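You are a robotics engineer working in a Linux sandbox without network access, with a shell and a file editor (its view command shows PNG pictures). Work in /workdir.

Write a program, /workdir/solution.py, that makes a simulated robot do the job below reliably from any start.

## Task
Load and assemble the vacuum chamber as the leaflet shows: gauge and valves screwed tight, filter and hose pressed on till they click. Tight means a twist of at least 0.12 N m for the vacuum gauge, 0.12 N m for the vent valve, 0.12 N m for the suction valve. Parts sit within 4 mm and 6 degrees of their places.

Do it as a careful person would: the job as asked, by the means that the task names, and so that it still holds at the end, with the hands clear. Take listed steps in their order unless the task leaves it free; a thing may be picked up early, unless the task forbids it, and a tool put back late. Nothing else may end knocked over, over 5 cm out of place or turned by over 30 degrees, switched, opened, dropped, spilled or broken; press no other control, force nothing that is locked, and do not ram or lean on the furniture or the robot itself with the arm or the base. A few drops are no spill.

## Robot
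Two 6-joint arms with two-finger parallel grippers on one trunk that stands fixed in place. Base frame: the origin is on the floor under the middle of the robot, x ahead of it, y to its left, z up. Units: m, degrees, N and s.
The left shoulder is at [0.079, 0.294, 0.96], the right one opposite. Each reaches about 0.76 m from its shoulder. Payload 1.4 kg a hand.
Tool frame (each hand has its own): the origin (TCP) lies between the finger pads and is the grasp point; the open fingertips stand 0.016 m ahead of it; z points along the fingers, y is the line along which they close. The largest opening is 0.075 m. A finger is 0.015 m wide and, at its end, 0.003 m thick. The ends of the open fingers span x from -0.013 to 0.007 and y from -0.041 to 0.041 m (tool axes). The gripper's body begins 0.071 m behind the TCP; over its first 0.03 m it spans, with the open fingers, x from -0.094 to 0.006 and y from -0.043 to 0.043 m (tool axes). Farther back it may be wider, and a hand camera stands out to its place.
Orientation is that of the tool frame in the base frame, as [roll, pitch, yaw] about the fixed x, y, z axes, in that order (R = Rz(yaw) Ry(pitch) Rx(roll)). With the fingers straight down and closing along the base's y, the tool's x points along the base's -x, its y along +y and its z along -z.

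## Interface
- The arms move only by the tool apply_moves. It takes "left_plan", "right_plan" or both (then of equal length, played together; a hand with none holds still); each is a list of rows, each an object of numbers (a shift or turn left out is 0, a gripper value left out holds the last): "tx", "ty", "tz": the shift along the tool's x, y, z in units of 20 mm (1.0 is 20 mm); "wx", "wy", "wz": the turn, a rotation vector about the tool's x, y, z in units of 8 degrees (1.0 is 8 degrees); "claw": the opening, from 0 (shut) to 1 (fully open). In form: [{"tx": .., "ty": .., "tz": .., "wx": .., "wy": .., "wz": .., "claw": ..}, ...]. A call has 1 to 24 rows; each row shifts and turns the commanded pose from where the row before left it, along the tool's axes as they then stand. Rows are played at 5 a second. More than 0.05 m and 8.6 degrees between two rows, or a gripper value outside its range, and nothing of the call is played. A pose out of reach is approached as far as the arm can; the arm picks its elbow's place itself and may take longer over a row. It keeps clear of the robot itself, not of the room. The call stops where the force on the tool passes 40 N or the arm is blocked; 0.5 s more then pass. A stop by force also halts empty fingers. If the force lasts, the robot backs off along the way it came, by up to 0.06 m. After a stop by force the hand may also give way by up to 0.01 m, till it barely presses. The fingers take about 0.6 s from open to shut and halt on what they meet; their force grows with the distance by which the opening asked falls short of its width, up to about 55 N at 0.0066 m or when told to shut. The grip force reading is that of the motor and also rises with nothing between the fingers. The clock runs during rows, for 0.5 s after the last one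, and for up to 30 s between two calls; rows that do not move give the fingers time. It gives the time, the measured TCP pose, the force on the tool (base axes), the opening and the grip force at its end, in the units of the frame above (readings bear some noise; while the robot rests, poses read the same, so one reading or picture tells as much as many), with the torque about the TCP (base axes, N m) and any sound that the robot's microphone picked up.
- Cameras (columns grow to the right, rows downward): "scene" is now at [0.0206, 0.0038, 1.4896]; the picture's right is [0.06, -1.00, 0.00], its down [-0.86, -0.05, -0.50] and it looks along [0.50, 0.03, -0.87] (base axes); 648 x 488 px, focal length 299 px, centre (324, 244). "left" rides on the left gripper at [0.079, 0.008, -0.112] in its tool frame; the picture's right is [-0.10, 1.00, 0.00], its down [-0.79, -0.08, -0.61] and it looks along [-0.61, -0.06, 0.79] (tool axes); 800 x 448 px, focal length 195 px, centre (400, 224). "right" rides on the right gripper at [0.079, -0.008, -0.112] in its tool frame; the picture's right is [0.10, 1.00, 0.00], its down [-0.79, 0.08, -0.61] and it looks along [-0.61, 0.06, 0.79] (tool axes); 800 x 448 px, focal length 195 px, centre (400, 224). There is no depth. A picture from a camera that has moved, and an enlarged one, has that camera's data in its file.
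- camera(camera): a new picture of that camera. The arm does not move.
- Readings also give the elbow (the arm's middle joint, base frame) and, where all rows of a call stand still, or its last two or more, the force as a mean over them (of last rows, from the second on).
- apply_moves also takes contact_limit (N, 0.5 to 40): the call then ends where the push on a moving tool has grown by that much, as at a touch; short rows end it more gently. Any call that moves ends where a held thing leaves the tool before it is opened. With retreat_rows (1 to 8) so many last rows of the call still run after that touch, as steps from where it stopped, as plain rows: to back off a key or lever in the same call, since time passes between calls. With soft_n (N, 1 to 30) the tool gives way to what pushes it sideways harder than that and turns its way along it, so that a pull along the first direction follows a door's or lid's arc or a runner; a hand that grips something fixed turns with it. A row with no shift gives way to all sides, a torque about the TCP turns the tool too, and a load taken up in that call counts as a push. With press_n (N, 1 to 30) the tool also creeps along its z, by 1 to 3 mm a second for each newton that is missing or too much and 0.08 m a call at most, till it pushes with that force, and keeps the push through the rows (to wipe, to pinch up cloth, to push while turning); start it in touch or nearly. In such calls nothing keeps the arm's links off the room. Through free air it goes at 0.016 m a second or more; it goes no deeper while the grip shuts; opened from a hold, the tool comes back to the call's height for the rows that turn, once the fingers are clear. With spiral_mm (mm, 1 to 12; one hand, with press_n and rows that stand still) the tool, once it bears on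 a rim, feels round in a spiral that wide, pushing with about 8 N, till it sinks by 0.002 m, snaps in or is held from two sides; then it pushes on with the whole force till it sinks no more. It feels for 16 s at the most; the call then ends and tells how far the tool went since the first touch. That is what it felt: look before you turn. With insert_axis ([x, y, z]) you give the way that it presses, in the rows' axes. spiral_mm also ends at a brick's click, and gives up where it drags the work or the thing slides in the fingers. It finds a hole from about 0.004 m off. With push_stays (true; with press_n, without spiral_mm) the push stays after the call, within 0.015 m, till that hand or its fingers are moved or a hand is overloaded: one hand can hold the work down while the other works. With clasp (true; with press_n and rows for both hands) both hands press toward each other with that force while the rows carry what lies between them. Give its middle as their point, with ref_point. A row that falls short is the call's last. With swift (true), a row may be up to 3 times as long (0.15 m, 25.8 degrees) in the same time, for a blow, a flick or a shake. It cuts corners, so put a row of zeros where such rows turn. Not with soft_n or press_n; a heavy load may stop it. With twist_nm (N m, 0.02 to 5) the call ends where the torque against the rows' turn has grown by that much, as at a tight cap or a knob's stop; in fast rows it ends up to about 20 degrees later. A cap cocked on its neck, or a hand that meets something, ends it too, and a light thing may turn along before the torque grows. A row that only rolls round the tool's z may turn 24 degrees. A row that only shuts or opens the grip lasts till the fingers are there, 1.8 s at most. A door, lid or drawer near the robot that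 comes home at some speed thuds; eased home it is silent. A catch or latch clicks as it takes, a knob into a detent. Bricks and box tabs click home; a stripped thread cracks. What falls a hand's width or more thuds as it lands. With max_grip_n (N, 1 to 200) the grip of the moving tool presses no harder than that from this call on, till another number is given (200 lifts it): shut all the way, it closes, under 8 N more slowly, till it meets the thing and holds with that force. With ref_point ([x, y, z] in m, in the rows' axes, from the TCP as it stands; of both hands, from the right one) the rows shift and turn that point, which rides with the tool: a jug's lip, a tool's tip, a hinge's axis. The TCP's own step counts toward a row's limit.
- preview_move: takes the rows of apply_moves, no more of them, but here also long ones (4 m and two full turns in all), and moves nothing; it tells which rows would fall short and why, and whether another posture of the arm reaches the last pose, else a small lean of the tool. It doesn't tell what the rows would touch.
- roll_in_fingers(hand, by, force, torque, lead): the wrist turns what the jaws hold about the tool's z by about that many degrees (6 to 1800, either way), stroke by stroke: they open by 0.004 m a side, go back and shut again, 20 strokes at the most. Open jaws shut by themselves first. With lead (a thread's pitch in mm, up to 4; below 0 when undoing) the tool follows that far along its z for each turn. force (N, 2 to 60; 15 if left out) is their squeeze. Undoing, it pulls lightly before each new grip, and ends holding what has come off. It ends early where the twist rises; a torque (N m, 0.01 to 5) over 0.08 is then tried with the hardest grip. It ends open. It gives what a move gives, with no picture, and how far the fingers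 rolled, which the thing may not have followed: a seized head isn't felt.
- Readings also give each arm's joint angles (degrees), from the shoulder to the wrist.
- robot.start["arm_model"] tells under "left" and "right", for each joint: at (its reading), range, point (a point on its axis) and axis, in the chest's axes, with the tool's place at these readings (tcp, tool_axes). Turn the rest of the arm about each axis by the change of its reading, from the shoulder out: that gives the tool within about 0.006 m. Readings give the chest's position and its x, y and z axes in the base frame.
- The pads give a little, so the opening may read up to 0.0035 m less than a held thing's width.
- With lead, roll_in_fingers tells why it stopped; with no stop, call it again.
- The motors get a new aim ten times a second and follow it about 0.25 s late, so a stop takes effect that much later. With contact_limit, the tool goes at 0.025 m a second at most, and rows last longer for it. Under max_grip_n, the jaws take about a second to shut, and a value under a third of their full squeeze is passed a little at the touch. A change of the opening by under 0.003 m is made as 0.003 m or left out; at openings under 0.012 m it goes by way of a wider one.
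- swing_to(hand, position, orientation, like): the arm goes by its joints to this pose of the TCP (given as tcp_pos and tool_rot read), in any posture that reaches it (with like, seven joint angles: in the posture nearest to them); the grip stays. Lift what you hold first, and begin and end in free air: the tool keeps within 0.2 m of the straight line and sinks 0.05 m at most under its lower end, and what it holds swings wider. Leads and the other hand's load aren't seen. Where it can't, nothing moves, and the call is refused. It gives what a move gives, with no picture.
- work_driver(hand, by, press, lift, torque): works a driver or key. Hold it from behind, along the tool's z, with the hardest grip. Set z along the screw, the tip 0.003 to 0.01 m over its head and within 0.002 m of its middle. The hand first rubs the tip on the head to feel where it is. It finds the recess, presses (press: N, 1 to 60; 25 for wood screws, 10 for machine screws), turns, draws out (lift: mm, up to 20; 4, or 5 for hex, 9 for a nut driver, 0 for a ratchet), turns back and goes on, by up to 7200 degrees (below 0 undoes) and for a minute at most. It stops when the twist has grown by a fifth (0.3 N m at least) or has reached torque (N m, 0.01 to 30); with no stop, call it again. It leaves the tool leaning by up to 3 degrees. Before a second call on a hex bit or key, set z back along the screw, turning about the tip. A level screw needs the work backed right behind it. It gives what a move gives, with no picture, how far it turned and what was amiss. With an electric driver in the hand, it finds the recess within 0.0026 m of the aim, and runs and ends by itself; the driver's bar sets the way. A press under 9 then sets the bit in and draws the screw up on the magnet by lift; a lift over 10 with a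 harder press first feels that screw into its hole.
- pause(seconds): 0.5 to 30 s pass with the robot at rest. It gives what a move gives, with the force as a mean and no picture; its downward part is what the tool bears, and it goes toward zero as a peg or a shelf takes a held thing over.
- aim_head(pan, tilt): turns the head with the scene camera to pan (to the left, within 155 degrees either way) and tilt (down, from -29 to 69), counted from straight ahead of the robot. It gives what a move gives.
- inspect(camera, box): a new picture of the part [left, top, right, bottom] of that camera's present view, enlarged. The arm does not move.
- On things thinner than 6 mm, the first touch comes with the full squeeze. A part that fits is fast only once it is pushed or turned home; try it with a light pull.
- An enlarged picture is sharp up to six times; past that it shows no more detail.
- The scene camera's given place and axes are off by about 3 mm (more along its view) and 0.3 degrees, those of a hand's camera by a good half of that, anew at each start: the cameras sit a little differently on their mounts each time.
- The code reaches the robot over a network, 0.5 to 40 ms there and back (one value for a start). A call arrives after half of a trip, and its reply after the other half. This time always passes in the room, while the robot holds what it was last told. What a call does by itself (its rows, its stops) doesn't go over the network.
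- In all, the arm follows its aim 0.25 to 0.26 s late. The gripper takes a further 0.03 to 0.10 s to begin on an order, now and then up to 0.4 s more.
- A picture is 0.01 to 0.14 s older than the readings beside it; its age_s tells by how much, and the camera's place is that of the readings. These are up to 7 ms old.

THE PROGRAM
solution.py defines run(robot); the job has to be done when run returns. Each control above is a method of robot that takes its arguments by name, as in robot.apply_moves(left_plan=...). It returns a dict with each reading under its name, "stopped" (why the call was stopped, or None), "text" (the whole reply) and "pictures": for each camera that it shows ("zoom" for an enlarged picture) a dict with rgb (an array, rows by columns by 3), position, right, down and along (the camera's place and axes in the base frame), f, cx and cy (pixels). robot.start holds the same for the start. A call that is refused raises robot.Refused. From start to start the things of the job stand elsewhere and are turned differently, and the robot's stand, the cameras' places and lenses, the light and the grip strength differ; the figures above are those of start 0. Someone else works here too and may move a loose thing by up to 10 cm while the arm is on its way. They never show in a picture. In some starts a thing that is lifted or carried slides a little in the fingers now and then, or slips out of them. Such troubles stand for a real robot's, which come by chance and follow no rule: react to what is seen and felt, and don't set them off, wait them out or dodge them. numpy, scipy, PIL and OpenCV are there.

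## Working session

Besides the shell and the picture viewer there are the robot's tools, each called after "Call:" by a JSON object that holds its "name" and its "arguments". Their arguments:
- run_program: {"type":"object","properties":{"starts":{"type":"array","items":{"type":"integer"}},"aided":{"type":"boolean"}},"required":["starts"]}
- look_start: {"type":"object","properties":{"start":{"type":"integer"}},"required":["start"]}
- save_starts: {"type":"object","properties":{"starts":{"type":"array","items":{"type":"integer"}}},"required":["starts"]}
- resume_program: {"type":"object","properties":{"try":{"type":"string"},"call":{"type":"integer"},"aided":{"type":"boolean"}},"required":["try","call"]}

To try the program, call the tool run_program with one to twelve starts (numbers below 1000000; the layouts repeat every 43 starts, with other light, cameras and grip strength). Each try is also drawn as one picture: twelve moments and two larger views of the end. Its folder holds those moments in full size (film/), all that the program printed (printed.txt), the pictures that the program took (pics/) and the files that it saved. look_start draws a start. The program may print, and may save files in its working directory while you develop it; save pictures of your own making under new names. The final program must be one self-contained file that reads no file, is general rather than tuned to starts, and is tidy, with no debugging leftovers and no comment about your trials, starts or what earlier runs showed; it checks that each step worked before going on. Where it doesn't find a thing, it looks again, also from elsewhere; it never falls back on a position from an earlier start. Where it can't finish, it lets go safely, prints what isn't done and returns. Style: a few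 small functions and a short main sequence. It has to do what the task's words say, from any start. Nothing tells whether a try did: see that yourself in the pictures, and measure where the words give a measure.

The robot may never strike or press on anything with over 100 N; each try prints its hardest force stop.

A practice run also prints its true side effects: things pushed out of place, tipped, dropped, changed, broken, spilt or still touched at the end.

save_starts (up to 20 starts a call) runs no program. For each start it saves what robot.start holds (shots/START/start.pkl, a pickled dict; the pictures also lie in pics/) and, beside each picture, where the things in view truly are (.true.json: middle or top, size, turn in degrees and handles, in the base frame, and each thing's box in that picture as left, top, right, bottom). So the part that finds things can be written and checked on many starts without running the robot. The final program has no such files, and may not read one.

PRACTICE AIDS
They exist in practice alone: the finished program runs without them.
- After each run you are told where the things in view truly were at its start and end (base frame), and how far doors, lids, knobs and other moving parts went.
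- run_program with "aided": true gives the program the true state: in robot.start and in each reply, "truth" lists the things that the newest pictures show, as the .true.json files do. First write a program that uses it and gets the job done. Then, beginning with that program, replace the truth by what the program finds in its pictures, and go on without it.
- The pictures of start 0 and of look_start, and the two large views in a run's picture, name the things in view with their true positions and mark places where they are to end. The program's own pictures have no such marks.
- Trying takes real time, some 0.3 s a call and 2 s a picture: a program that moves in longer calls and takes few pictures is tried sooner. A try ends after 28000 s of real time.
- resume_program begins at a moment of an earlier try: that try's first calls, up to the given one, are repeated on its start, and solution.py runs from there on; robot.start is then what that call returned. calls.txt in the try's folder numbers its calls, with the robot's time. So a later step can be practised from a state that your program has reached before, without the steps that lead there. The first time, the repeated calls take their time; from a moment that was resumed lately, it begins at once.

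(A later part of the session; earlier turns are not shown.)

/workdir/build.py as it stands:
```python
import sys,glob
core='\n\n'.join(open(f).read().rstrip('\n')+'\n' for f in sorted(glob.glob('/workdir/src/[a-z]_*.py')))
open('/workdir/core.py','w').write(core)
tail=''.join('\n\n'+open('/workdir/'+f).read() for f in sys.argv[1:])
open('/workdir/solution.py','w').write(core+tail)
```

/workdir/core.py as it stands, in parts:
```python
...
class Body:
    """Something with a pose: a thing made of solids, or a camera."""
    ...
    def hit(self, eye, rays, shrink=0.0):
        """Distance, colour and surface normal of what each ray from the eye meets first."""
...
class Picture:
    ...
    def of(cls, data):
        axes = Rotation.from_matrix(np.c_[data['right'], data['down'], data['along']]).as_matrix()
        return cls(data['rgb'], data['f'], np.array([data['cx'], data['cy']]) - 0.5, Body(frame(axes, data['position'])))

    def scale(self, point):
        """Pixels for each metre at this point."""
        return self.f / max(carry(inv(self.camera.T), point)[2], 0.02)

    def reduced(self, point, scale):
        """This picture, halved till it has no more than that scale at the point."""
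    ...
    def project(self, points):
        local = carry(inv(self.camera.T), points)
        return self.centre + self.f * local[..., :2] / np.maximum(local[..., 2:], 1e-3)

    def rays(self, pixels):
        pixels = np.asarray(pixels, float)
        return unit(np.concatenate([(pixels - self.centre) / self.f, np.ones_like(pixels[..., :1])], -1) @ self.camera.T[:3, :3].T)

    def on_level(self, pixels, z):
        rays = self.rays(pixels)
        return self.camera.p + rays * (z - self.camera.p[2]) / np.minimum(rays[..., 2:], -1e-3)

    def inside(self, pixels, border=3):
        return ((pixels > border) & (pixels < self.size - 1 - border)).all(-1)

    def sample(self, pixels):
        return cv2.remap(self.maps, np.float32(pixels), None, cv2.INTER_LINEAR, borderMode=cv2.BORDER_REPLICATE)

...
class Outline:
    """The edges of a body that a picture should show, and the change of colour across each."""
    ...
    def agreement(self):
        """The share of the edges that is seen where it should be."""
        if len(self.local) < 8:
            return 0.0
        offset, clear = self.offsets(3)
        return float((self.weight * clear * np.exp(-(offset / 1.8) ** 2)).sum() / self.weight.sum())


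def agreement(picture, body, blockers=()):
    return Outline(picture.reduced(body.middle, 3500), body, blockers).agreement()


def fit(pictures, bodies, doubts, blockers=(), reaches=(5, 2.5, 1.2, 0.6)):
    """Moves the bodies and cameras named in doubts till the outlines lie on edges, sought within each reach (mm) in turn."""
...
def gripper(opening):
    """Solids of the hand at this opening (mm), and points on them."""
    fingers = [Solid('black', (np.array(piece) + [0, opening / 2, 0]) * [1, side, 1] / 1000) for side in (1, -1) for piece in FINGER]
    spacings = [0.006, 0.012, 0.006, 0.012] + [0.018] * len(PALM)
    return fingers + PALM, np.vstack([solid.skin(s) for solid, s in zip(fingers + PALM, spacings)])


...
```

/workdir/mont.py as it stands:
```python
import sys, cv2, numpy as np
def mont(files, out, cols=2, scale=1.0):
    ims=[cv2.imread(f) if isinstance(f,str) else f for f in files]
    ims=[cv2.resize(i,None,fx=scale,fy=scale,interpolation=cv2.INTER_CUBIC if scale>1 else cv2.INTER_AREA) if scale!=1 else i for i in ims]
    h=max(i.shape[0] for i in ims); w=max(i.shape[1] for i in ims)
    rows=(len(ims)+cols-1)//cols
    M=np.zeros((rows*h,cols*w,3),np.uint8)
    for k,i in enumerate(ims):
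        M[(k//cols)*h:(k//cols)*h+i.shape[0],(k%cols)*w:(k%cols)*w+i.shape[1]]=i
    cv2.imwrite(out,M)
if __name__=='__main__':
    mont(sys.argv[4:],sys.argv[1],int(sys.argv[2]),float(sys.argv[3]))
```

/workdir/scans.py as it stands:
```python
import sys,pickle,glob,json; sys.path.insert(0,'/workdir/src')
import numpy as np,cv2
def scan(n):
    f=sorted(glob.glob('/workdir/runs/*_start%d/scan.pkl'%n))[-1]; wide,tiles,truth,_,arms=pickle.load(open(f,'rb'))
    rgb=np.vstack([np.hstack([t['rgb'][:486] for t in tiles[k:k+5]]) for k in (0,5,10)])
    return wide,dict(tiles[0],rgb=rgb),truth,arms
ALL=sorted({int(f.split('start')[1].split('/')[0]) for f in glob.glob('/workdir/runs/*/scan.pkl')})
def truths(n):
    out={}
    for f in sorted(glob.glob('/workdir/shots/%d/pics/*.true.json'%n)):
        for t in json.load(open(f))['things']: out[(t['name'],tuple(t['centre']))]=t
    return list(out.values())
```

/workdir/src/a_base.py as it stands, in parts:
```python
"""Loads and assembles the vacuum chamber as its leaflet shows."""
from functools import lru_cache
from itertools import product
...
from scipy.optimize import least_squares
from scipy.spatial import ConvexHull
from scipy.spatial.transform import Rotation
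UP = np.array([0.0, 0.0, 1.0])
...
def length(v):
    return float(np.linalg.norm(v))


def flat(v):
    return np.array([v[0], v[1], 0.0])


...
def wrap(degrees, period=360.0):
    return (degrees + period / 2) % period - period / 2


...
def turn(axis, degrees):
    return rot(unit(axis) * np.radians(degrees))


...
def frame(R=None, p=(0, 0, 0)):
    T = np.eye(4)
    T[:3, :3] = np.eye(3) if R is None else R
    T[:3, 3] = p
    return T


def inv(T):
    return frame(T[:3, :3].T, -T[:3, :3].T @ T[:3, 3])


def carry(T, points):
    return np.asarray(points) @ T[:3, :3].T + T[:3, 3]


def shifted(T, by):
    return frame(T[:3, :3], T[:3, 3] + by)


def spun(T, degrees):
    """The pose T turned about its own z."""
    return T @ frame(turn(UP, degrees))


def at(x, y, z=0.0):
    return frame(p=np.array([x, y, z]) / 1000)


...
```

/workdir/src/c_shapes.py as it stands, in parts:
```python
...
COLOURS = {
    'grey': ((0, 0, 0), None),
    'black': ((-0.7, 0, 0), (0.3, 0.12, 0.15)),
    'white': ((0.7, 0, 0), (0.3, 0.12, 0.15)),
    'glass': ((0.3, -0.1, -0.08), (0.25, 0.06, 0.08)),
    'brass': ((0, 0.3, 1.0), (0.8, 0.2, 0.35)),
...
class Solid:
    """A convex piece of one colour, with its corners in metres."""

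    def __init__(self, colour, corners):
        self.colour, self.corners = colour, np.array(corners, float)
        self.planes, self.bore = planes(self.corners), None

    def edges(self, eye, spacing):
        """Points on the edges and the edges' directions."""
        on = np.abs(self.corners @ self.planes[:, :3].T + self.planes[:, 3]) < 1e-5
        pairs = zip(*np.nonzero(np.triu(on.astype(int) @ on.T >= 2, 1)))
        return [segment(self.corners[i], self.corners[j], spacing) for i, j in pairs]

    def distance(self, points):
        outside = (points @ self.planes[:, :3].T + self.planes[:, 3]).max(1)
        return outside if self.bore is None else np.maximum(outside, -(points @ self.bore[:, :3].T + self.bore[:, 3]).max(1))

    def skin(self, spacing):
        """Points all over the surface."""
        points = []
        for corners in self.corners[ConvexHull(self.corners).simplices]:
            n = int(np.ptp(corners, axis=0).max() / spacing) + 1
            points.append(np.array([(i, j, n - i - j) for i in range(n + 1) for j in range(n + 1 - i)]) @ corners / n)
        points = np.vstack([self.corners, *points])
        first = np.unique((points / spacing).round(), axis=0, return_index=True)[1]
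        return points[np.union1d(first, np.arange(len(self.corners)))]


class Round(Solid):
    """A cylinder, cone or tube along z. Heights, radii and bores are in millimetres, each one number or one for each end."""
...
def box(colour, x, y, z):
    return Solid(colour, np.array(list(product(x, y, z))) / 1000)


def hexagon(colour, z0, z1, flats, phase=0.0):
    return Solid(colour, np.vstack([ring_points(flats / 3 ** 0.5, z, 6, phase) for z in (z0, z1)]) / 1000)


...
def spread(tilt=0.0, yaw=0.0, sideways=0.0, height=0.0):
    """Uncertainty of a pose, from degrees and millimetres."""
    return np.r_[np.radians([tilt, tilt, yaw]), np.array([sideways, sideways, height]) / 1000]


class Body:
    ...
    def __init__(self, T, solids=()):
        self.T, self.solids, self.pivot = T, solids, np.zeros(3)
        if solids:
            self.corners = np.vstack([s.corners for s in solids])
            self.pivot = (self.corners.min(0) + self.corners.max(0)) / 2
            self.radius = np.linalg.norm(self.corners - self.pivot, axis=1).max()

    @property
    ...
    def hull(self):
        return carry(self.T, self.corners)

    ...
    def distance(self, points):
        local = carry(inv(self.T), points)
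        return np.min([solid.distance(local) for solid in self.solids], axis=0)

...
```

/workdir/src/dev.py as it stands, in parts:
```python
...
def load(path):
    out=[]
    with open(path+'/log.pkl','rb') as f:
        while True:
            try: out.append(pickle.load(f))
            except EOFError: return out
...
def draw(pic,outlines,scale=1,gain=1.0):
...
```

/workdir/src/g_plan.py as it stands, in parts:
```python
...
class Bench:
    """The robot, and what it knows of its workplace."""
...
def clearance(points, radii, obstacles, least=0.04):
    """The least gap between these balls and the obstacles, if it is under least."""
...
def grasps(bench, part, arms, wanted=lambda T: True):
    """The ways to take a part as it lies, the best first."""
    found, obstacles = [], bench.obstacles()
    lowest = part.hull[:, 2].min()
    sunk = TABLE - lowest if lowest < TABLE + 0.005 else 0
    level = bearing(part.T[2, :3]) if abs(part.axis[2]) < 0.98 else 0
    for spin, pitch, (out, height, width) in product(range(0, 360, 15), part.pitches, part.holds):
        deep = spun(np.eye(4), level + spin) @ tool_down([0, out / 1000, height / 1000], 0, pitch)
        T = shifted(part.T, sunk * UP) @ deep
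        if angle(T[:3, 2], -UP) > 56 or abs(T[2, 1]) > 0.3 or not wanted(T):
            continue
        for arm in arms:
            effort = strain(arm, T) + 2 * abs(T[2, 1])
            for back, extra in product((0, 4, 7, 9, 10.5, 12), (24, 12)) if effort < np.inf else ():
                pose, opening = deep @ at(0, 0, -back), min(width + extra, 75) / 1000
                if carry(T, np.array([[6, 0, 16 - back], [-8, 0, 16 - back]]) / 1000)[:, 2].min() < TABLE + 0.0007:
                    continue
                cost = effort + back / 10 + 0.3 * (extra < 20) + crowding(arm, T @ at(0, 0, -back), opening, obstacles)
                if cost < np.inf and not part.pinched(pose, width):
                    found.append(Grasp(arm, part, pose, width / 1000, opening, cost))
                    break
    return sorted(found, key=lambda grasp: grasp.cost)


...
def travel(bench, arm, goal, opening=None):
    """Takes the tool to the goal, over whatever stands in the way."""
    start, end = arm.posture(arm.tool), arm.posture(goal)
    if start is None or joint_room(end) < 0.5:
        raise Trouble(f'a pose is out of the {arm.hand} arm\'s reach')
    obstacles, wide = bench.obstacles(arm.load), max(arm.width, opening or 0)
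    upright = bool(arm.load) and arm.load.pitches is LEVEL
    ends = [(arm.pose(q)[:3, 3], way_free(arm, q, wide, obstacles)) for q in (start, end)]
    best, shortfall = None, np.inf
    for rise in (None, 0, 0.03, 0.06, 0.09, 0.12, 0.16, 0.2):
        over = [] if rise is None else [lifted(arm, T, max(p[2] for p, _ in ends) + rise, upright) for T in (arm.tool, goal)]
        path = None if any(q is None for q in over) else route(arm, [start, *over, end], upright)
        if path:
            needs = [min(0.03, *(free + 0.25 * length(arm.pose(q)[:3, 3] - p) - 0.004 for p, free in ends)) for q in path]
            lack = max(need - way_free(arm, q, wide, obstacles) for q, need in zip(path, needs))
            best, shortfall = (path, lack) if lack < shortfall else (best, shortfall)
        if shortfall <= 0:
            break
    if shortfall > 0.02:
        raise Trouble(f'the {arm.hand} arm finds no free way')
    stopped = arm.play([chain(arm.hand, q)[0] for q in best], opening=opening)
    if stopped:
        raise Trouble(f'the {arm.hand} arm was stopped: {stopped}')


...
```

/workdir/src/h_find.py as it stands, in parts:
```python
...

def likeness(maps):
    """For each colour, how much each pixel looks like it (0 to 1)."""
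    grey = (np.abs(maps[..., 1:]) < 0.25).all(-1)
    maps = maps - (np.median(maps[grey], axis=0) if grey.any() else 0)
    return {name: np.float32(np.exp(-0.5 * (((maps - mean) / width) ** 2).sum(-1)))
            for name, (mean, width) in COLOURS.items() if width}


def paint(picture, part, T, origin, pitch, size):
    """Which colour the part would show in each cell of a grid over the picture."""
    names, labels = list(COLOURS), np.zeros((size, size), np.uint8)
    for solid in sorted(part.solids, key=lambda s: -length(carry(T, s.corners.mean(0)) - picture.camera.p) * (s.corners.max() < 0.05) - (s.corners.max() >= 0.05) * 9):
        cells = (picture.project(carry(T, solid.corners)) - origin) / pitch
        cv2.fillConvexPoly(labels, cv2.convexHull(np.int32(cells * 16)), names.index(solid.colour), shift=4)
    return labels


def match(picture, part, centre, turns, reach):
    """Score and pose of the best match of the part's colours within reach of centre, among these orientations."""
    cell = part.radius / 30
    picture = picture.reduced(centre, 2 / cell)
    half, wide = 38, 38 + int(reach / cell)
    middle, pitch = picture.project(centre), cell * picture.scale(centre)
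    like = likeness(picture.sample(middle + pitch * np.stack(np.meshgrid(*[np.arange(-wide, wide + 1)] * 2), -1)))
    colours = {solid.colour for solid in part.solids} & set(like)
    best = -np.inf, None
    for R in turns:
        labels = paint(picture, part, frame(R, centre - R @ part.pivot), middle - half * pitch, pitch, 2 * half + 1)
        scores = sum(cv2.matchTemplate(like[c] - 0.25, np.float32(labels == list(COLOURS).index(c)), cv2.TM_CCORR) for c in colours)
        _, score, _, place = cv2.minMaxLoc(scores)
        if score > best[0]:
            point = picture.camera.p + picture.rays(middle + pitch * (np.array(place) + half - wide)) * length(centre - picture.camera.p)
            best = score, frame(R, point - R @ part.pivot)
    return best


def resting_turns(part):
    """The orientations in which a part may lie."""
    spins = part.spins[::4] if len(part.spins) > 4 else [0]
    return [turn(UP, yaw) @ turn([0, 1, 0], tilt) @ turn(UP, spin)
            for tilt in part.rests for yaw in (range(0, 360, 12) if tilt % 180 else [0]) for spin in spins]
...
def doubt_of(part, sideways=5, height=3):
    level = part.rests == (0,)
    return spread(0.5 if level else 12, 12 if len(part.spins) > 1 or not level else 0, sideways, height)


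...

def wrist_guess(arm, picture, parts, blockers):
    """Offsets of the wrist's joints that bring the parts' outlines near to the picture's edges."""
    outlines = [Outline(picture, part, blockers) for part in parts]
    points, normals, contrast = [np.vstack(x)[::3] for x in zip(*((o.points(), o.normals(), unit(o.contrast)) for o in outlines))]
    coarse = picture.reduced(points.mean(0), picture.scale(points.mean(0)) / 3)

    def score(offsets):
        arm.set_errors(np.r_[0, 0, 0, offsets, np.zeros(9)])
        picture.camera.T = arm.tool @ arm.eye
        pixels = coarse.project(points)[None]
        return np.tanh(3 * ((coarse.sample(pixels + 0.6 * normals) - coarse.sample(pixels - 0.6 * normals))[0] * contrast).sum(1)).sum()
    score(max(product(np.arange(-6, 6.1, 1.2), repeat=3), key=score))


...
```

View /workdir/v/a.jpg

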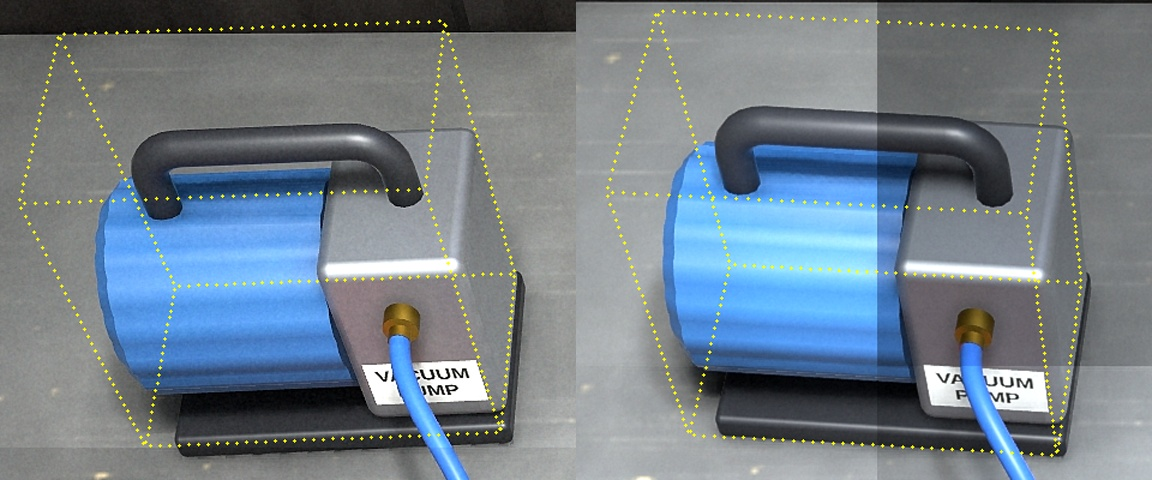

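```bash
cd /workdir; cp -r src old/src2; cat > src/e_parts.py <<'E'
# ---------------------------------------------------------------- the parts (measures in millimetres, z up from the foot)

TABLE = 0.74
PORTS = {'black': (0, 56, 3.6), 'blue': (-48.5, -28, 5.3), 'red': (48.5, -28, 4.3)}
SIDEWAYS = frame(turn([0, 1, 0], 90))
LEVEL = (-15, 0, 15, 30)
ANY_PITCH = range(-180, 180, 10)


class Part(Body):
    """A thing on the bench.

    marks: patches to find it by, each (colour, height, inner radius, outer radius, how far from its middle)
    holds: where to pinch it, each (distance from the axis, height, width)
    rests: the tilts at which it may lie; spins: the turns about its axis that can be told apart
    spare: a piece that the fingers must keep off; base: the part that it has been mounted on
    """

    def __init__(self, name, solids, marks, holds=(), squeeze=45, rests=(0,), spins=(0,), spare=None):
        super().__init__(None, solids)
        self.name, self.marks, self.holds, self.squeeze = name, marks, holds, squeeze
        self.rests, self.spins, self.spare, self.base = rests, spins, spare, None
        self.level = rests == (0,)
        self.skin = np.vstack([solid.skin(0.015) for solid in solids])

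    def pinched(self, pose, width):
        """Whether fingers at this pose in the part's frame would shut on the piece that has to be spared."""
        return self.spare is not None and self.spare.distance(carry(pose, gripper(round(width))[1])).min() < 0.002

    def absorb(self, fitting):
        """Makes a fitting that is fast on this part a piece of it."""
        self.shape(self.solids + [solid.moved(inv(self.T) @ fitting.T) for solid in fitting.solids])
        fitting.T, fitting.base = None, self


def valve(name, colour, nut):
    solids = [hexagon('brass', 0, 10.6, nut), Round(colour, (10.6, 15.3), nut / 2 + 0.1), hexagon('brass', 15.3, 40.7, 21.1, 30),
              Round('grey', (40.7, 51.2), 3.55), Round('grey', (51.2, 53.8), (3.55, 2.5)), box(colour, (11.4, 14.2), (-4.1, 4.1), (17.4, 38.7))]
    return Part(name, solids, [('brass', 12, 0, 11, 12)], [(0, 30, 24)], rests=(91, 0, 65, 115), spins=range(0, 360, 15))


def cup(name):
    solids = [Round('grey', (1.4, 6), 18.8), Round('grey', (6, 57), (18.3, 22), (17, 20.9)), Round('grey', (57, 57.8), 23.25, 20.9),
              Round('white', (57.8, 58), 23.25, 20.9), Round('purple', (40.3, 40.4), 19.7)]
    return Part(name, solids, [('purple', 40, 0, 17, 12)], [(0, 50, 43)], squeeze=10)


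def kit():
    pot = [Round('grey', (5.5, 6), 80), Round('grey', (6, 83.8), 80, 76.9), Round('grey', (83.8, 85), (80, 78.5), 76.9)]
    carrier = [Round('green', (1.5, 3.8), 75.1), Round('green', (3.8, 65.8), 7.7), Round('green', (65.8, 68), (7.7, 6))]
    carrier += [Round('green', (3.8, 13), 22, 20.2, at(x, 0)) for x in (-42.1, 42.1)]
    gasket = [Round('red', (0, 10.5), 86.6, 82), Round('red', (10.5, 14), 86.6, 73.9), Round('red', (14, 15), 86.6, (73.9, 74.7))]
    lid = [Round('glass', (6, 17), (85.8, 85.3)), Round('black', (17, 39.5), 12), Round('black', (39.5, 41), (12, 10.8))]
    for colour, (x, y, stud) in PORTS.items():
        lid += [Round(colour, (17, 20.7), 14.8, place=at(x, y)), Round('brass', (20.7, 27.8), stud, place=at(x, y))]
    gauge = [hexagon('brass', 0, 11, 20.1), hexagon('brass', 11, 19, 16.4), Round('brass', (19, 30.1), 6.7), Round('black', (30.1, 46.2), 23.95),
             Round('black', (46.2, 47.7), (23.95, 22.3)), Round('white', (47.7, 48), 22.25)]
    air_filter = [Round('black', (0, 12.7), 8.8, bore=3.8), Round('tan', (12.7, 29.1), 8.8), Round('tan', (29.1, 33.6), (8.8, 6.1))]
    barb = at(0, 0, 21.5) @ SIDEWAYS
    coupler = [Round('grey', (0, 13.1), 11, bore=4.4), Round('blue', (13.1, 29.3), 11), Round('blue', (29.3, 32.5), (11, 9)),
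               Round('brass', (10, 17), 3.8, place=barb), Round('blue', (17, 26), 3.9, place=barb)]
    holder = [box('wood', (-135, 135), (-30, 30), (0, 15))]
    pump = [Round('blue', (-74, 18), 44, place=at(0, 0, 58) @ SIDEWAYS), box('grey', (18, 70), (-38, 38), (10, 100)),
            box('black', (-62, 74), (-45, 45), (0, 10)), box('black', (-55, 50), (-7, 7), (122, 137))]
    leaflet = [box('white', (-210, 210), (0, 4), (0, 297)).moved(frame(turn([1, 0, 0], -27)))]
    return [Part('carrier', carrier, [('green', 4, 0, 70, 15)], [(0, 57, 15.4)], squeeze=55, spins=range(0, 180, 6)),
            Part('gasket', gasket, [('red', 12, 73, 88, 12)], [(80, 10, 13)], squeeze=25),
            Part('lid', lid, [('blue', 20, 6, 15, 70), ('red', 20, 6, 15, 70)], [(0, 29, 25)], squeeze=55, spins=range(0, 360, 6)),
            Part('pot', pot, [('edge', 85, 76, 82, 0)]), cup('first cup'), cup('second cup'),
            Part('holder', holder, [('wood', 15, 0, 28, 130)], spins=range(0, 180, 3)),
            Part('pump', pump, [('blue', 70, 0, 38, 60)], spins=range(0, 360, 10)),
            Part('leaflet', leaflet, [('white', 80, 0, 80, 200)], spins=range(-130, -49, 4)),
            Part('gauge', gauge, [('white', 48, 0, 20, 14), ('brass', 15, 0, 9, 26), ('black', 20, 0, 20, 20)], [(0, 38, 48)],
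                 rests=(0, 68, 180, 153), spins=range(0, 60, 15)),
            valve('suction valve', 'blue', 20.3), valve('vent valve', 'red', 19.7),
            Part('filter', air_filter, [('tan', 9, 0, 9, 10), ('black', 9, 0, 7, 16)], [(0, 20, 17.6), (0, 15, 17.6)], rests=(92, 0, 65, 115)),
            Part('coupler', coupler, [('blue', 12, 0, 10, 12)], [(0, z, 22) for z in (22, 10, 6)], rests=(90, 0), spins=range(0, 360, 15),
                 spare=Round('blue', (10, 45), 4.5, place=barb))]
E
python - <<'E'
s=open('src/c_shapes.py').read()
s=s.replace('''    def edges(self, eye, spacing):
        """Points on the edges and the edges' directions."""''','''    def moved(self, T):
        solid = copy(self)
        solid.corners, solid.place = carry(T, self.corners), T @ self.place
        solid.planes, solid.bore = [None if faces is None else np.float32(faces @ inv(T)) for faces in (self.planes, self.bore)]
        return solid

    def edges(self, eye, spacing):
        """Points on the edges and the edges' directions."""''')
s=s.replace('''    """A convex piece of one colour, with its corners in metres."""
''','''    """A convex piece of one colour, with its corners in metres."""
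    place = np.eye(4)
''')
s=s.replace('''        self.T, self.solids, self.pivot = T, solids, np.zeros(3)
        if solids:
            self.corners = np.vstack([s.corners for s in solids])
            self.pivot = (self.corners.min(0) + self.corners.max(0)) / 2
            self.radius = np.linalg.norm(self.corners - self.pivot, axis=1).max()
''','''        self.T, self.pivot = T, np.zeros(3)
        if solids:
            self.shape(solids)

    def shape(self, solids):
        self.solids, self.corners = solids, np.vstack([s.corners for s in solids])
        self.pivot = (self.corners.min(0) + self.corners.max(0)) / 2
        self.radius = np.linalg.norm(self.corners - self.pivot, axis=1).max()
''')
open('src/c_shapes.py','w').write(s)
s=open('src/a_base.py').read()
s=s.replace("from functools import","from copy import copy\nfrom functools import").replace("import ConvexHull","import ConvexHull, Delaunay, KDTree")
open('src/a_base.py','w').write(s)
s=open('src/g_plan.py').read()
s=s.replace("part.pitches, part.holds","LEVEL if part.level else ANY_PITCH, part.holds").replace("arm.load.pitches is LEVEL","arm.load.level")
open('src/g_plan.py','w').write(s)

s=open('src/h_find.py').read()
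a=s.index('def likeness'); b=s.index('def wrist_guess')
new='''def likeness(maps):
    """For each colour, how much each pixel looks like it (0 to 1)."""
    grey = (np.abs(maps[..., 1:]) < 0.25).all(-1)
    maps = maps - (np.median(maps[grey], axis=0) if grey.any() else 0)
    like = {name: np.float32(np.exp(-0.5 * (((maps - mean) / width) ** 2).sum(-1))) for name, (mean, width) in COLOURS.items() if width}
    return {**like, 'edge': np.float32(np.tanh(8 * np.hypot(*np.gradient(maps[..., 0]))))}


def plan_view(picture, z):
    """The points of a grid over the bench at that height, and how much each looks like each colour."""
    points = np.stack(np.meshgrid(np.arange(0.12, 0.86, CELL), np.arange(-0.64, 0.74, CELL), [z], indexing='ij'), -1)[:, :, 0]
    small = picture.reduced(picture.on_level(picture.size / 2, z), 1.6 / CELL)
    pixels = small.project(points)
    seen = small.inside(pixels, 1)
    return points, {name: like * seen for name, like in likeness(np.where(seen[..., None], small.sample(pixels), 9)).items()}


def patches(picture, mark, floor, count):
    """Where the picture shows patches like this mark, the clearest first."""
    colour, height, inner, outer, _ = mark
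    points, like = plan_view(picture, floor + height / 1000)
    n = int((outer + 12) / 1000 / CELL)
    r = np.hypot(*np.mgrid[-n:n + 1, -n:n + 1]) * CELL * 1000
    within, around = (r >= inner) & (r <= outer), (r > outer + 3) & (r < outer + 12)
    response = cv2.filter2D(like[colour], -1, within / within.sum() - 0.5 * around / around.sum(), borderType=cv2.BORDER_CONSTANT)
    peaks = (response == ndimage.maximum_filter(response, 2 * min(n, 10) - 3)) & (response > max(0.08, 0.3 * response.max()))
    return points[peaks][np.argsort(-response[peaks])[:count]]


def paint(picture, part, T, origin, pitch, size):
    """Which colour the part would show in each cell of a grid over the picture."""
    labels, eye = np.zeros((size, size), np.uint8), carry(inv(T), picture.camera.p)
    for solid in part.solids if part.level else sorted(part.solids, key=lambda s: -length(s.corners.mean(0) - eye)):
        cells = (picture.project(carry(T, solid.corners)) - origin) / pitch
        cv2.fillConvexPoly(labels, cv2.convexHull(np.int32(cells * 16)), list(COLOURS).index(solid.colour), shift=4)
    return labels


def match(picture, part, centre, turns, reach):
    """The pose within reach of centre, in one of these orientations, in which the part's colours match best; and how well."""
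    cell = part.radius / 24
    picture = picture.reduced(centre, 2 / cell)
    half, wide = 30, 30 + int(reach / cell)
    middle, pitch = picture.project(centre), cell * picture.scale(centre)
    like = likeness(picture.sample(middle + pitch * np.stack(np.meshgrid(*[np.arange(-wide, wide + 1)] * 2), -1)))
    colours, best = {solid.colour for solid in part.solids} & set(like), (-np.inf, None, 0)
    for R in turns:
        labels = paint(picture, part, frame(R, centre - R @ part.pivot), middle - half * pitch, pitch, 2 * half + 1)
        masks = {c: np.float32(labels == list(COLOURS).index(c)) for c in colours}
        _, score, _, place = cv2.minMaxLoc(sum(cv2.matchTemplate(like[c] - 0.25, mask, cv2.TM_CCORR) for c, mask in masks.items()))
        if score > best[0]:
            point = picture.on_level(middle + pitch * (np.array(place) + half - wide), centre[2])
            best = score, frame(R, point - R @ part.pivot), score / (1 + sum(mask.sum() for mask in masks.values())) + 0.25
    return best[1:]


def resting_turns(part):
    """The orientations in which a part may lie."""
    if part.level:
        return [turn(UP, spin) for spin in part.spins]
    return [turn(UP, yaw) @ turn([0, 1, 0], tilt) @ turn(UP, spin)
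            for tilt in part.rests for yaw in (range(0, 360, 15) if tilt % 180 else [0]) for spin in part.spins[::6]]


def spin_to_fit(picture, part, blockers=(), within=180):
    """Turns a part about its axis to where its edges agree best with the picture."""
    start, small = part.T, picture.reduced(part.middle, 60 / part.radius)

    def score(spin):
        part.T = spun(start, spin)
        return Outline(small, part, blockers).agreement()
    part.T = spun(start, max([s for s in part.spins if abs(wrap(s, len(part.spins) * part.spins.step)) <= within], key=score))


def put_down(picture, part, supports):
    """Slides a part along the line of sight till it rests on one of the supports."""
    sight = part.middle - picture.camera.p
    step, start = sight * 0.001 / sight[2], part.T
    above = part.hull[:, 2].min() - TABLE - part.corners[:, 2].min()
    for k in range(130 if supports else 0, -1, -1):
        part.T = shifted(start, step * (k - 1000 * above))
        if clearance(carry(part.T, part.skin), np.zeros(len(part.skin)), supports, 0) < -0.002:
            return


def doubt_of(part, sideways=5, height=3):
    return spread(0.5 if part.level else 12, 12 if len(part.spins) > 1 or not part.level else 0, sideways, height)


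def try_at(bench, picture, part, point, reach, floor):
    """Fits a part to the picture near this point; tells how well it fits."""
    centre = picture.on_level(picture.project(point), floor + (part.pivot[2] if part.level else 0.014))
    part.T, colour = frame(p=centre - part.pivot), 1.0
    if any(solid.colour != 'grey' for solid in part.solids):
        part.T, colour = match(picture, part, centre, resting_turns(part), reach)
    if colour < 0.25:
        return 0.0
    fit([picture], [part], {part: doubt_of(part, 5, 2)}, reaches=(5, 2.5) if part.level else (3, 1.5))
    if len(part.spins) > 1 and not part.level:
        spin_to_fit(picture, part)
    fit([picture], [part], {part: doubt_of(part, 3, 2)}, reaches=(1.5, 1))
    return agreement(picture, part) * colour ** 0.5


def sightings(bench, picture, part, floor=TABLE):
    """The poses in which the picture may show a part, each with its score."""
    found = []
    for mark in part.marks:
        for point in patches(picture, mark, floor, 3 if part.level else 8):
            found.append((try_at(bench, picture, part, point, mark[4] / 1000, floor), part.T))
    part.T = None
    return sorted(found, key=lambda pair: -pair[0])


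def scan(bench):
    """A sharp picture of the bench, put together from enlarged pieces of the head's view."""
    wide = Picture.of(bench.robot.camera(camera='scene')['pictures']['scene'])
    size, rgb = wide.size // 4, cv2.resize(wide.rgb, None, fx=4, fy=4, interpolation=cv2.INTER_CUBIC)
    pixels = wide.project([(x, y, TABLE) for x in np.arange(0.18, 0.75, 0.04) for y in np.arange(-0.56, 0.66, 0.04)])
    for left, top in (np.unique(pixels[wide.inside(pixels)] // size, axis=0) * size).astype(int).tolist():
        right, bottom = (size + (left, top)).tolist()
        piece = bench.robot.inspect(camera='scene', box=[left, top, right, bottom])['pictures']['zoom']['rgb']
        window = rgb[4 * top:4 * bottom, 4 * left:4 * right]
        window[:] = cv2.resize(piece, window.shape[1::-1]) * np.median(window, (0, 1)) / np.maximum(np.median(piece, (0, 1)), 1)
    return Picture(rgb, 4 * wide.f, 4 * wide.centre + 1.5, bench.head or wide.camera)


'''
s=s[:a].rstrip('\n')+'\n\nCELL = 0.002\n\n\n'+new+s[b:]
s=s.replace("part.rests == (0,)","part.level")
open('src/h_find.py','w').write(s)
E
python build.py; cat > d1.py <<'E'
from scans import *; from core import *; import time
TRUE={'pot':'chamber pot','carrier':'cup carrier','first cup':'silicone cup','second cup':'silicone cup','gasket':'rim gasket','lid':'chamber lid','gauge':'vacuum gauge','filter':'air filter','coupler':'hose coupler','holder':'fittings holder','pump':'vacuum pump'}
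class Replay:
    def __init__(s,n):
        s.wide,s.big,_,s.arms=scan_(n); s.start=pickle.load(open('shots/%d/start.pkl'%n,'rb'))
        s.full=cv2.resize(s.wide['rgb'],None,fx=6,fy=6,interpolation=cv2.INTER_CUBIC).astype(np.float32)
        for i in range(3):
            for j in range(5):
                t=s.big['rgb'][486*i:486*i+486,648*j:648*j+648]; w=s.full[648+486*i:648+486*i+486,324+648*j:324+648*j+648]; w[:]=t*np.median(w,(0,1))/np.median(t,(0,1))
    def camera(s,camera): return {'pictures':{'scene':s.wide}}
    def aim_head(s,**k): pass
    def inspect(s,camera,box):
        l,t,r,b=box; k=648/(r-l); rgb=cv2.resize(s.full[6*t:6*b,6*l:6*r],(648,488),interpolation=cv2.INTER_AREA).clip(0,255).astype(np.uint8)
        return {'pictures':{'zoom':dict(s.wide,rgb=rgb,f=s.wide['f']*k,cx=(324-l)*k,cy=(244-t)*k)}}
import scans; scan_=scans.scan
def setup(n):
    r=Replay(n); b=Bench(r); b.head=None
    for a,(q,read) in zip(b.arms,r.arms): a.q,a.read,a.aim=q,read,read
    return b
def dist(n,part,T):
    c=carry(T,part.pivot); L=[length(flat(c-t['centre'])) for t in truths(n) if t['name']==TRUE.get(part.name,part.name)]
    return round(1000*min(L)) if L else -1
if __name__=='__main__':
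  for n in map(int,sys.argv[1:]):
    b=setup(n); pic=scan(b); out=[]; t0=time.time()
    for part in b.parts.values():
        if part.name=='second cup': continue
        S=sightings(b,pic,part); ok=[(s,T) for s,T in S if dist(n,part,T)<(25 if part.radius<0.1 else 60)]; bad=[(s,T) for s,T in S if dist(n,part,T)>=(25 if part.radius<0.1 else 60)]
        out.append('%s %s/%s'%(part.name[:4],'%.2f(%d)'%(ok[0][0],dist(n,part,ok[0][1])) if ok else '---','%.2f'%bad[0][0] if bad else '-'))
    print(n,'%.0fs'%(time.time()-t0),' '.join(out),flush=True)
E
export OMP_NUM_THREADS=1 OPENBLAS_NUM_THREADS=1; (python d1.py 0 1 2 3 5 6 7 > /tmp/a.txt 2>&1 &  python d1.py 9 10 11 12 15 16 18 > /tmp/b.txt 2>&1; wait); cat /tmp/a.txt /tmp/b.txt
```

```text
/workdir/core.py:344: RuntimeWarning: invalid value encountered in log
  self.maps = cv2.merge([np.log(level), (r - g) / level, ((r + g) / 2 - b) / level])
0 17s carr 0.43(7)/- gask 0.00(7)/- lid 0.51(8)/0.00 pot 0.13(19)/0.13 firs 0.53(6)/- hold 0.49(9)/- pump 0.18(-1)/- leaf 0.05(-1)/- gaug ---/0.16 suct 0.37(7)/0.44 vent 0.53(11)/0.28 filt 0.54(8)/0.19 coup 0.60(10)/0.19
1 17s carr 0.47(7)/- gask 0.00(6)/- lid 0.51(7)/0.00 pot ---/0.12 firs 0.50(6)/- hold 0.31(11)/- pump 0.17(-1)/- leaf 0.04(-1)/- gaug 0.71(10)/0.16 suct 0.51(8)/0.32 vent 0.42(9)/0.49 filt 0.50(6)/0.22 coup 0.56(11)/0.19
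2 18s carr 0.44(5)/- gask 0.00(6)/- lid 0.55(5)/0.00 pot 0.17(21)/0.14 firs 0.00(5)/- hold 0.22(10)/- pump 0.12(-1)/- leaf ---/0.03 gaug 0.61(11)/0.20 suct 0.41(6)/0.48 vent 0.56(7)/0.34 filt 0.57(4)/0.24 coup 0.64(3)/0.29
Traceback (most recent call last):
  File "/workdir/d1.py", line 28, in <module>
    S=sightings(b,pic,part); ok=[(s,T) for s,T in S if dist(n,part,T)<(25 if part.radius<0.1 else 60)]; bad=[(s,T) for s,T in S if dist(n,part,T)>=(25 if part.radius<0.1 else 60)]
                                                       ~~~~^^^^^^^^^^
  File "/workdir/d1.py", line 21, in dist
    c=carry(T,part.pivot); L=[length(flat(c-t['centre'])) for t in truths(n) if t['name']==TRUE.get(part.name,part.name)]
  File "/workdir/core.py", line 82, in carry
    return np.asarray(points) @ T[:3, :3].T + T[:3, 3]
                                ~^^^^^^^^
TypeError: 'NoneType' object is not subscriptable
9 16s carr 0.43(2)/- gask 0.00(3)/- lid 0.45(3)/0.00 pot ---/0.09 firs 0.46(3)/- hold 0.00(3)/- pump 0.11(-1)/- leaf 0.06(-1)/- gaug 0.68(10)/0.19 suct 0.38(1)/0.39 vent 0.46(1)/0.43 filt 0.50(1)/0.22 coup 0.54(5)/0.24
/workdir/core.py:344: RuntimeWarning: invalid value encountered in log
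  self.maps = cv2.merge([np.log(level), (r - g) / level, ((r + g) / 2 - b) / level])
10 16s carr 0.25(5)/- gask 0.00(5)/- lid 0.49(6)/0.00 pot 0.16(21)/0.12 firs 0.44(5)/- hold 0.49(7)/- pump 0.14(10)/- leaf ---/0.04 gaug ---/0.20 suct 0.27(9)/0.31 vent ---/0.28 filt 0.58(3)/0.36 coup 0.36(11)/0.21
Traceback (most recent call last):
  File "/workdir/d1.py", line 28, in <module>
    S=sightings(b,pic,part); ok=[(s,T) for s,T in S if dist(n,part,T)<(25 if part.radius<0.1 else 60)]; bad=[(s,T) for s,T in S if dist(n,part,T)>=(25 if part.radius<0.1 else 60)]
                                                       ~~~~^^^^^^^^^^
  File "/workdir/d1.py", line 21, in dist
    c=carry(T,part.pivot); L=[length(flat(c-t['centre'])) for t in truths(n) if t['name']==TRUE.get(part.name,part.name)]
  File "/workdir/core.py", line 82, in carry
    return np.asarray(points) @ T[:3, :3].T + T[:3, 3]
                                ~^^^^^^^^
TypeError: 'NoneType' object is not subscriptable
```

```bash
cd /workdir; python - <<'E'
s=open('src/h_find.py').read()
s=s.replace('''        cells = (picture.project(carry(T, solid.corners)) - origin) / pitch
        cv2.fillConvexPoly(labels, cv2.convexHull(np.int32(cells * 16)), list(COLOURS).index(solid.colour), shift=4)
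''','''        cells = np.int32((picture.project(carry(T, solid.corners)) - origin) / pitch * 16)
        if solid.bore is not None and part.level:
            cv2.polylines(labels, [cv2.convexHull(cells)], True, list(COLOURS).index(solid.colour), 1, shift=4)
        else:
            cv2.fillConvexPoly(labels, cv2.convexHull(cells), list(COLOURS).index(solid.colour), shift=4)
''') if 0 else s.replace('''    labels, eye = np.zeros((size, size), np.uint8), carry(inv(T), picture.camera.p)
''','''    labels, eye = np.zeros((size, size), np.uint8), carry(inv(T), picture.camera.p)
    if part.level and any(solid.bore is not None for solid in part.solids):
        grid = origin + pitch * np.mgrid[:size, :size][::-1].reshape(2, -1).T
        colours = Body(T, part.solids).hit(picture.camera.p, picture.rays(grid))[1]
        return (colours[:, None] == [mean for mean, _ in COLOURS.values()]).all(2).argmax(1).reshape(size, size)
''')
s=s.replace('''    centre = picture.on_level(picture.project(point), floor + (part.pivot[2] if part.level else 0.014))
''','''    centre = flat(point) + (floor + part.pivot[2]) * UP if part.level else picture.on_level(picture.project(point), floor + 0.014)
''')
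s=s.replace("(-np.inf, None, 0)","(-np.inf, part.T, 0)").replace("interpolation=cv2.INTER_CUBIC)\n    pixels","interpolation=cv2.INTER_LINEAR)\n    pixels")
open('src/h_find.py','w').write(s)
E
python build.py; cat > d2.py <<'E'
from d1 import *
stats={}; ims=[]
for n in map(int,sys.argv[1:]):
    b=setup(n); pic=scan(b)
    for part in b.parts.values():
        ts=[t for t in truths(n) if t['name']==TRUE.get(part.name,part.name)]
        if not ts or part.name=='second cup': continue
        t=ts[0]; c=np.array(t['centre'])
        if part.level: part.T=frame(turn(UP,t['yaw']),[c[0],c[1],0.74]); part.T=part.T@at(0,-96) if part.name=='leaflet' else part.T
        else: part.T=match(pic,part,c,resting_turns(part),0.012)[0]
        fit([pic],[part],{part:doubt_of(part,8,2)},reaches=(20,10,5) if part.radius>0.14 else (6,3,1.5))
        if len(part.spins)>1 and not part.level: spin_to_fit(pic,part)
        fit([pic],[part],{part:doubt_of(part,3,2)},reaches=(1.5,1))
        u=pic.project(part.middle); k=pic.scale(part.middle)*part.radius*1.3; G=u+k*np.mgrid[-1:1:70j,-1:1:70j].transpose(1,2,0)
        m=pic.sample(G); m=(m-np.median(m[(np.abs(m[...,1:])<0.25).all(-1)],axis=0)).reshape(-1,3); col=part.hit(pic.camera.p,pic.rays(G.reshape(-1,2)),0.0005)[1]
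        for name,(mean,w) in COLOURS.items():
            sel=(col==mean).all(1)
            if w and sel.sum()>8: stats.setdefault((name,part.name[:4]),[]).append(np.r_[np.median(m[sel],0),np.subtract(*np.percentile(m[sel],[84,16],axis=0))/2])
        if part.name in('leaflet','pump','gauge') and n in (0,10,16,2):
            im=dev.draw(pic,[Outline(pic,part)],gain=1.3); ims.append(cv2.warpAffine(im,np.array([[2*k/300,0,u[0]-k],[0,2*k/300,u[1]-k]]),(300,300),flags=cv2.WARP_INVERSE_MAP|cv2.INTER_LINEAR))
            print(n,part.name,round(agreement(pic,part),2),((part.p-c)*1000).round())
np.set_printoptions(precision=2,suppress=True)
for k in sorted(stats):
    S=np.array(stats[k]); print(k,len(S),'mean',S[:,:3].mean(0),'between',S[:,:3].std(0),'within',S[:,3:].mean(0))
from mont import mont; mont(ims,'v/a.jpg',5,1)
E
sed -i 's/^from scans import \*; from core import \*; import time/from scans import *; from core import *; import time,dev/' d1.py; python d2.py 0 1 2 3 5 6 7 9 10 11 12 15 16 18
```

```text
0 gauge 0.84 [ -2.  -7. -24.]
2 leaflet 0.57 [ -90.  -17. -134.]
2 gauge 0.82 [ 2. -6. 23.]
10 pump 0.42 [  3.  -5. -68.]
10 leaflet 0.59 [ -90.   -8. -133.]
10 gauge 0.77 [  2.  -5. -24.]
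16 pump 0.3 [  1.   0. -70.]
16 leaflet 0.51 [ -89.    6. -132.]
16 gauge 0.82 [  3.   1. -24.]
('black', 'filt') 14 mean [-0.59 -0.01 -0.04] between [0.15 0.01 0.01] within [0.35 0.02 0.04]
('black', 'gaug') 14 mean [0.32 0.01 0.01] between [0.56 0.01 0.03] within [0.64 0.02 0.03]
('black', 'lid') 14 mean [-0.55 -0.01 -0.06] between [0.08 0.   0.02] within [0.39 0.01 0.03]
('black', 'pump') 5 mean [-0.45 -0.01 -0.06] between [0.13 0.   0.  ] within [0.44 0.03 0.06]
('blue', 'coup') 14 mean [ 0.08 -0.36 -0.91] between [0.06 0.03 0.05] within [0.21 0.06 0.12]
('blue', 'lid') 14 mean [-0.01 -0.25 -0.61] between [0.04 0.06 0.17] within [0.13 0.14 0.31]
('blue', 'pump') 5 mean [ 0.13 -0.34 -0.63] between [0.04 0.01 0.01] within [0.3  0.08 0.11]
('blue', 'suct') 14 mean [-0.02 -0.18 -0.5 ] between [0.21 0.15 0.36] within [0.23 0.14 0.31]
('brass', 'coup') 9 mean [-0.24  0.15  0.43] between [0.2  0.07 0.18] within [0.35 0.13 0.38]
('brass', 'gaug') 14 mean [-0.82  0.27  0.61] between [0.37 0.13 0.28] within [0.26 0.07 0.15]
('brass', 'lid') 14 mean [-0.1   0.24  0.72] between [0.13 0.04 0.12] within [0.37 0.11 0.14]
('brass', 'suct') 14 mean [-0.31  0.26  0.72] between [0.17 0.05 0.12] within [0.33 0.13 0.28]
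('brass', 'vent') 14 mean [-0.36  0.29  0.78] between [0.11 0.02 0.05] within [0.3  0.12 0.19]
('glass', 'lid') 14 mean [ 0.12 -0.05 -0.03] between [0.02 0.01 0.01] within [0.09 0.01 0.02]
('green', 'carr') 14 mean [-0.04 -0.71  0.18] between [0.03 0.07 0.01] within [0.13 0.08 0.02]
('red', 'gask') 14 mean [0.08 0.83 0.6 ] between [0.02 0.04 0.02] within [0.28 0.07 0.06]
('red', 'lid') 14 mean [-0.09  0.85  0.49] between [0.07 0.2  0.08] within [0.15 0.32 0.17]
('red', 'vent') 14 mean [-0.17  0.9   0.62] between [0.21 0.2  0.1 ] within [0.28 0.24 0.15]
('tan', 'filt') 14 mean [0.14 0.24 0.45] between [0.1  0.01 0.02] within [0.26 0.02 0.05]
('white', 'leaf') 7 mean [ 0.73 -0.01 -0.01] between [0.06 0.01 0.01] within [0.19 0.02 0.02]
('wood', 'hold') 13 mean [0.37 0.13 0.3 ] between [0.05 0.05 0.05] within [0.19 0.03 0.04]
```

```bash
cd /workdir; python - <<'E'
s=open('src/c_shapes.py').read()
a=s.index("    'black'"); b=s.index("}\n")
s=s[:a]+'''    'black': ((-0.65, 0, -0.03), (0.3, 0.08, 0.11)),
    'white': ((0.75, 0, 0), (0.27, 0.08, 0.1)),
    'glass': ((0.18, -0.06, -0.04), (0.2, 0.05, 0.07)),
    'brass': ((-0.2, 0.3, 0.85), (0.7, 0.14, 0.27)),
    'tan': ((0.14, 0.25, 0.47), (0.35, 0.07, 0.13)),
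    'wood': ((0.37, 0.13, 0.3), (0.3, 0.08, 0.12)),
    'red': ((0, 1.0, 0.55), (0.6, 0.33, 0.22)),
    'blue': ((0, -0.37, -0.85), (0.6, 0.2, 0.35)),
    'green': ((0, -0.75, 0.18), (0.6, 0.28, 0.18)),
    'purple': ((-0.1, 0.35, -0.55), (0.7, 0.18, 0.24)),
'''+s[b:]
open('src/c_shapes.py','w').write(s)
s=open('src/h_find.py').read()
s=s.replace('''    like = {name: np.float32(np.exp(-0.5 * (((maps - mean) / width) ** 2).sum(-1))) for name, (mean, width) in COLOURS.items() if width}
''','''    tones = np.clip(maps, [-0.65, -9, -9], [0.75, 9, 9])
    like = {name: np.float32(np.exp(-0.5 * (((tones - mean) / width) ** 2).sum(-1))) for name, (mean, width) in COLOURS.items() if width}
''')
s=s.replace('''def plan_view(picture, z):''','''@lru_cache(8)
def plan_view(picture, z):''')
open('src/h_find.py','w').write(s)
E
python build.py; cat > par.sh <<'E'
export OMP_NUM_THREADS=1 OPENBLAS_NUM_THREADS=1; (python $1 0 1 2 3 5 6 7 > /tmp/a.txt 2>&1 &  python $1 9 10 11 12 15 16 18 > /tmp/b.txt 2>&1; wait); cat /tmp/a.txt /tmp/b.txt
E
bash par.sh d1.py
```

```text
0 16s carr 0.54(7)/- gask 0.58(8)/- lid 0.58(8)/0.05 pot 0.44(8)/0.34 firs 0.75(6)/- hold 0.61(8)/- pump 0.19(-1)/- leaf 0.48(-1)/- gaug 0.74(8)/0.25 suct 0.43(7)/0.47 vent 0.56(11)/0.34 filt 0.66(8)/0.30 coup 0.66(10)/0.16
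1 16s carr 0.57(7)/- gask 0.67(5)/- lid 0.55(7)/0.05 pot 0.46(5)/0.16 firs 0.68(6)/- hold 0.61(10)/- pump 0.18(-1)/- leaf 0.34(-1)/- gaug 0.68(10)/0.23 suct 0.53(8)/0.38 vent 0.46(9)/0.47 filt 0.60(6)/0.24 coup 0.58(11)/0.22
2 15s carr 0.57(5)/- gask 0.68(6)/- lid 0.65(6)/0.07 pot 0.53(6)/0.37 firs 0.61(5)/- hold 0.65(8)/- pump 0.20(-1)/- leaf 0.32(28)/- gaug 0.72(11)/0.30 suct 0.47(6)/0.52 vent 0.58(5)/0.28 filt 0.67(4)/0.28 coup 0.69(3)/0.31
3 15s carr 0.59(5)/- gask 0.67(3)/- lid 0.66(5)/0.05 pot 0.42(4)/0.31 firs 0.67(5)/- hold 0.49(5)/- pump 0.21(-1)/- leaf 0.49(19)/0.03 gaug 0.48(21)/0.22 suct 0.27(15)/0.38 vent 0.50(4)/0.22 filt 0.57(2)/0.30 coup 0.65(9)/0.23
5 15s carr 0.52(3)/- gask 0.60(4)/- lid 0.60(4)/0.07 pot 0.46(6)/0.31 firs 0.65(3)/- hold 0.59(4)/- pump 0.15(-1)/- leaf 0.65(20)/- gaug 0.54(15)/0.26 suct 0.43(5)/0.45 vent 0.54(10)/0.51 filt 0.45(10)/0.51 coup 0.62(9)/0.23
6 16s carr 0.49(4)/- gask 0.57(6)/- lid 0.54(6)/0.03 pot 0.49(5)/0.15 firs 0.52(5)/- hold 0.41(7)/- pump 0.11(13)/- leaf 0.53(18)/- gaug 0.51(7)/0.25 suct 0.52(7)/0.41 vent 0.51(9)/0.46 filt 0.75(8)/0.52 coup 0.58(11)/0.23
7 14s carr 0.54(5)/0.03 gask 0.66(6)/- lid 0.60(5)/0.05 pot 0.43(4)/0.20 firs 0.68(5)/- hold 0.65(-1)/- pump 0.10(-1)/- leaf 0.49(-1)/- gaug 0.50(6)/0.20 suct 0.60(6)/0.42 vent 0.42(6)/0.58 filt 0.55(6)/0.66 coup 0.62(14)/0.22
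9 16s carr 0.55(2)/- gask 0.56(2)/- lid 0.58(3)/0.06 pot 0.43(0)/0.33 firs 0.61(3)/- hold 0.48(3)/- pump 0.12(-1)/- leaf 0.44(-1)/- gaug 0.68(10)/0.25 suct 0.43(1)/0.43 vent 0.52(1)/0.48 filt 0.58(1)/0.64 coup 0.58(5)/0.23
10 15s carr 0.36(5)/- gask 0.62(6)/- lid 0.60(6)/0.04 pot 0.38(4)/0.36 firs 0.58(5)/- hold 0.66(7)/- pump 0.17(10)/- leaf 0.12(19)/- gaug 0.67(11)/0.29 suct 0.28(7)/0.30 vent ---/0.24 filt 0.69(3)/0.55 coup 0.39(11)/0.24
11 16s carr 0.54(5)/- gask 0.62(8)/- lid 0.56(4)/0.05 pot 0.52(6)/0.18 firs 0.69(5)/- hold 0.59(4)/- pump 0.10(23)/- leaf 0.58(-1)/- gaug 0.68(6)/0.24 suct 0.57(5)/0.23 vent 0.24(4)/0.51 filt 0.71(4)/0.28 coup 0.58(10)/0.24
12 14s carr 0.53(1)/- gask 0.59(3)/- lid ---/0.03 pot 0.48(4)/0.33 firs 0.55(1)/- hold 0.00(1)/- pump 0.15(-1)/- leaf 0.42(-1)/- gaug 0.57(7)/0.24 suct 0.51(3)/0.40 vent 0.46(4)/0.32 filt 0.50(7)/0.41 coup 0.63(11)/0.24
15 15s carr 0.45(5)/- gask 0.63(6)/- lid 0.56(7)/0.04 pot 0.39(5)/0.16 firs 0.70(5)/- hold 0.56(11)/- pump 0.18(-1)/- leaf 0.18(12)/- gaug 0.61(15)/0.24 suct 0.54(13)/0.47 vent 0.56(7)/0.47 filt 0.61(6)/0.47 coup 0.61(12)/0.22
16 16s carr 0.74(3)/- gask 0.64(2)/- lid 0.64(3)/0.05 pot 0.39(3)/0.37 firs 0.66(4)/- hold 0.58(4)/- pump 0.16(3)/- leaf 0.44(19)/- gaug 0.71(8)/0.28 suct 0.44(9)/0.49 vent 0.49(13)/0.31 filt 0.68(2)/0.44 coup 0.35(17)/0.23
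18 16s carr 0.73(3)/- gask 0.61(4)/- lid 0.63(3)/0.06 pot 0.45(4)/0.36 firs 0.66(3)/- hold 0.67(1)/- pump 0.16(6)/- leaf 0.36(-1)/- gaug 0.62(2)/0.21 suct 0.59(4)/0.53 vent 0.64(7)/0.53 filt 0.69(6)/0.35 coup 0.59(3)/0.23
```

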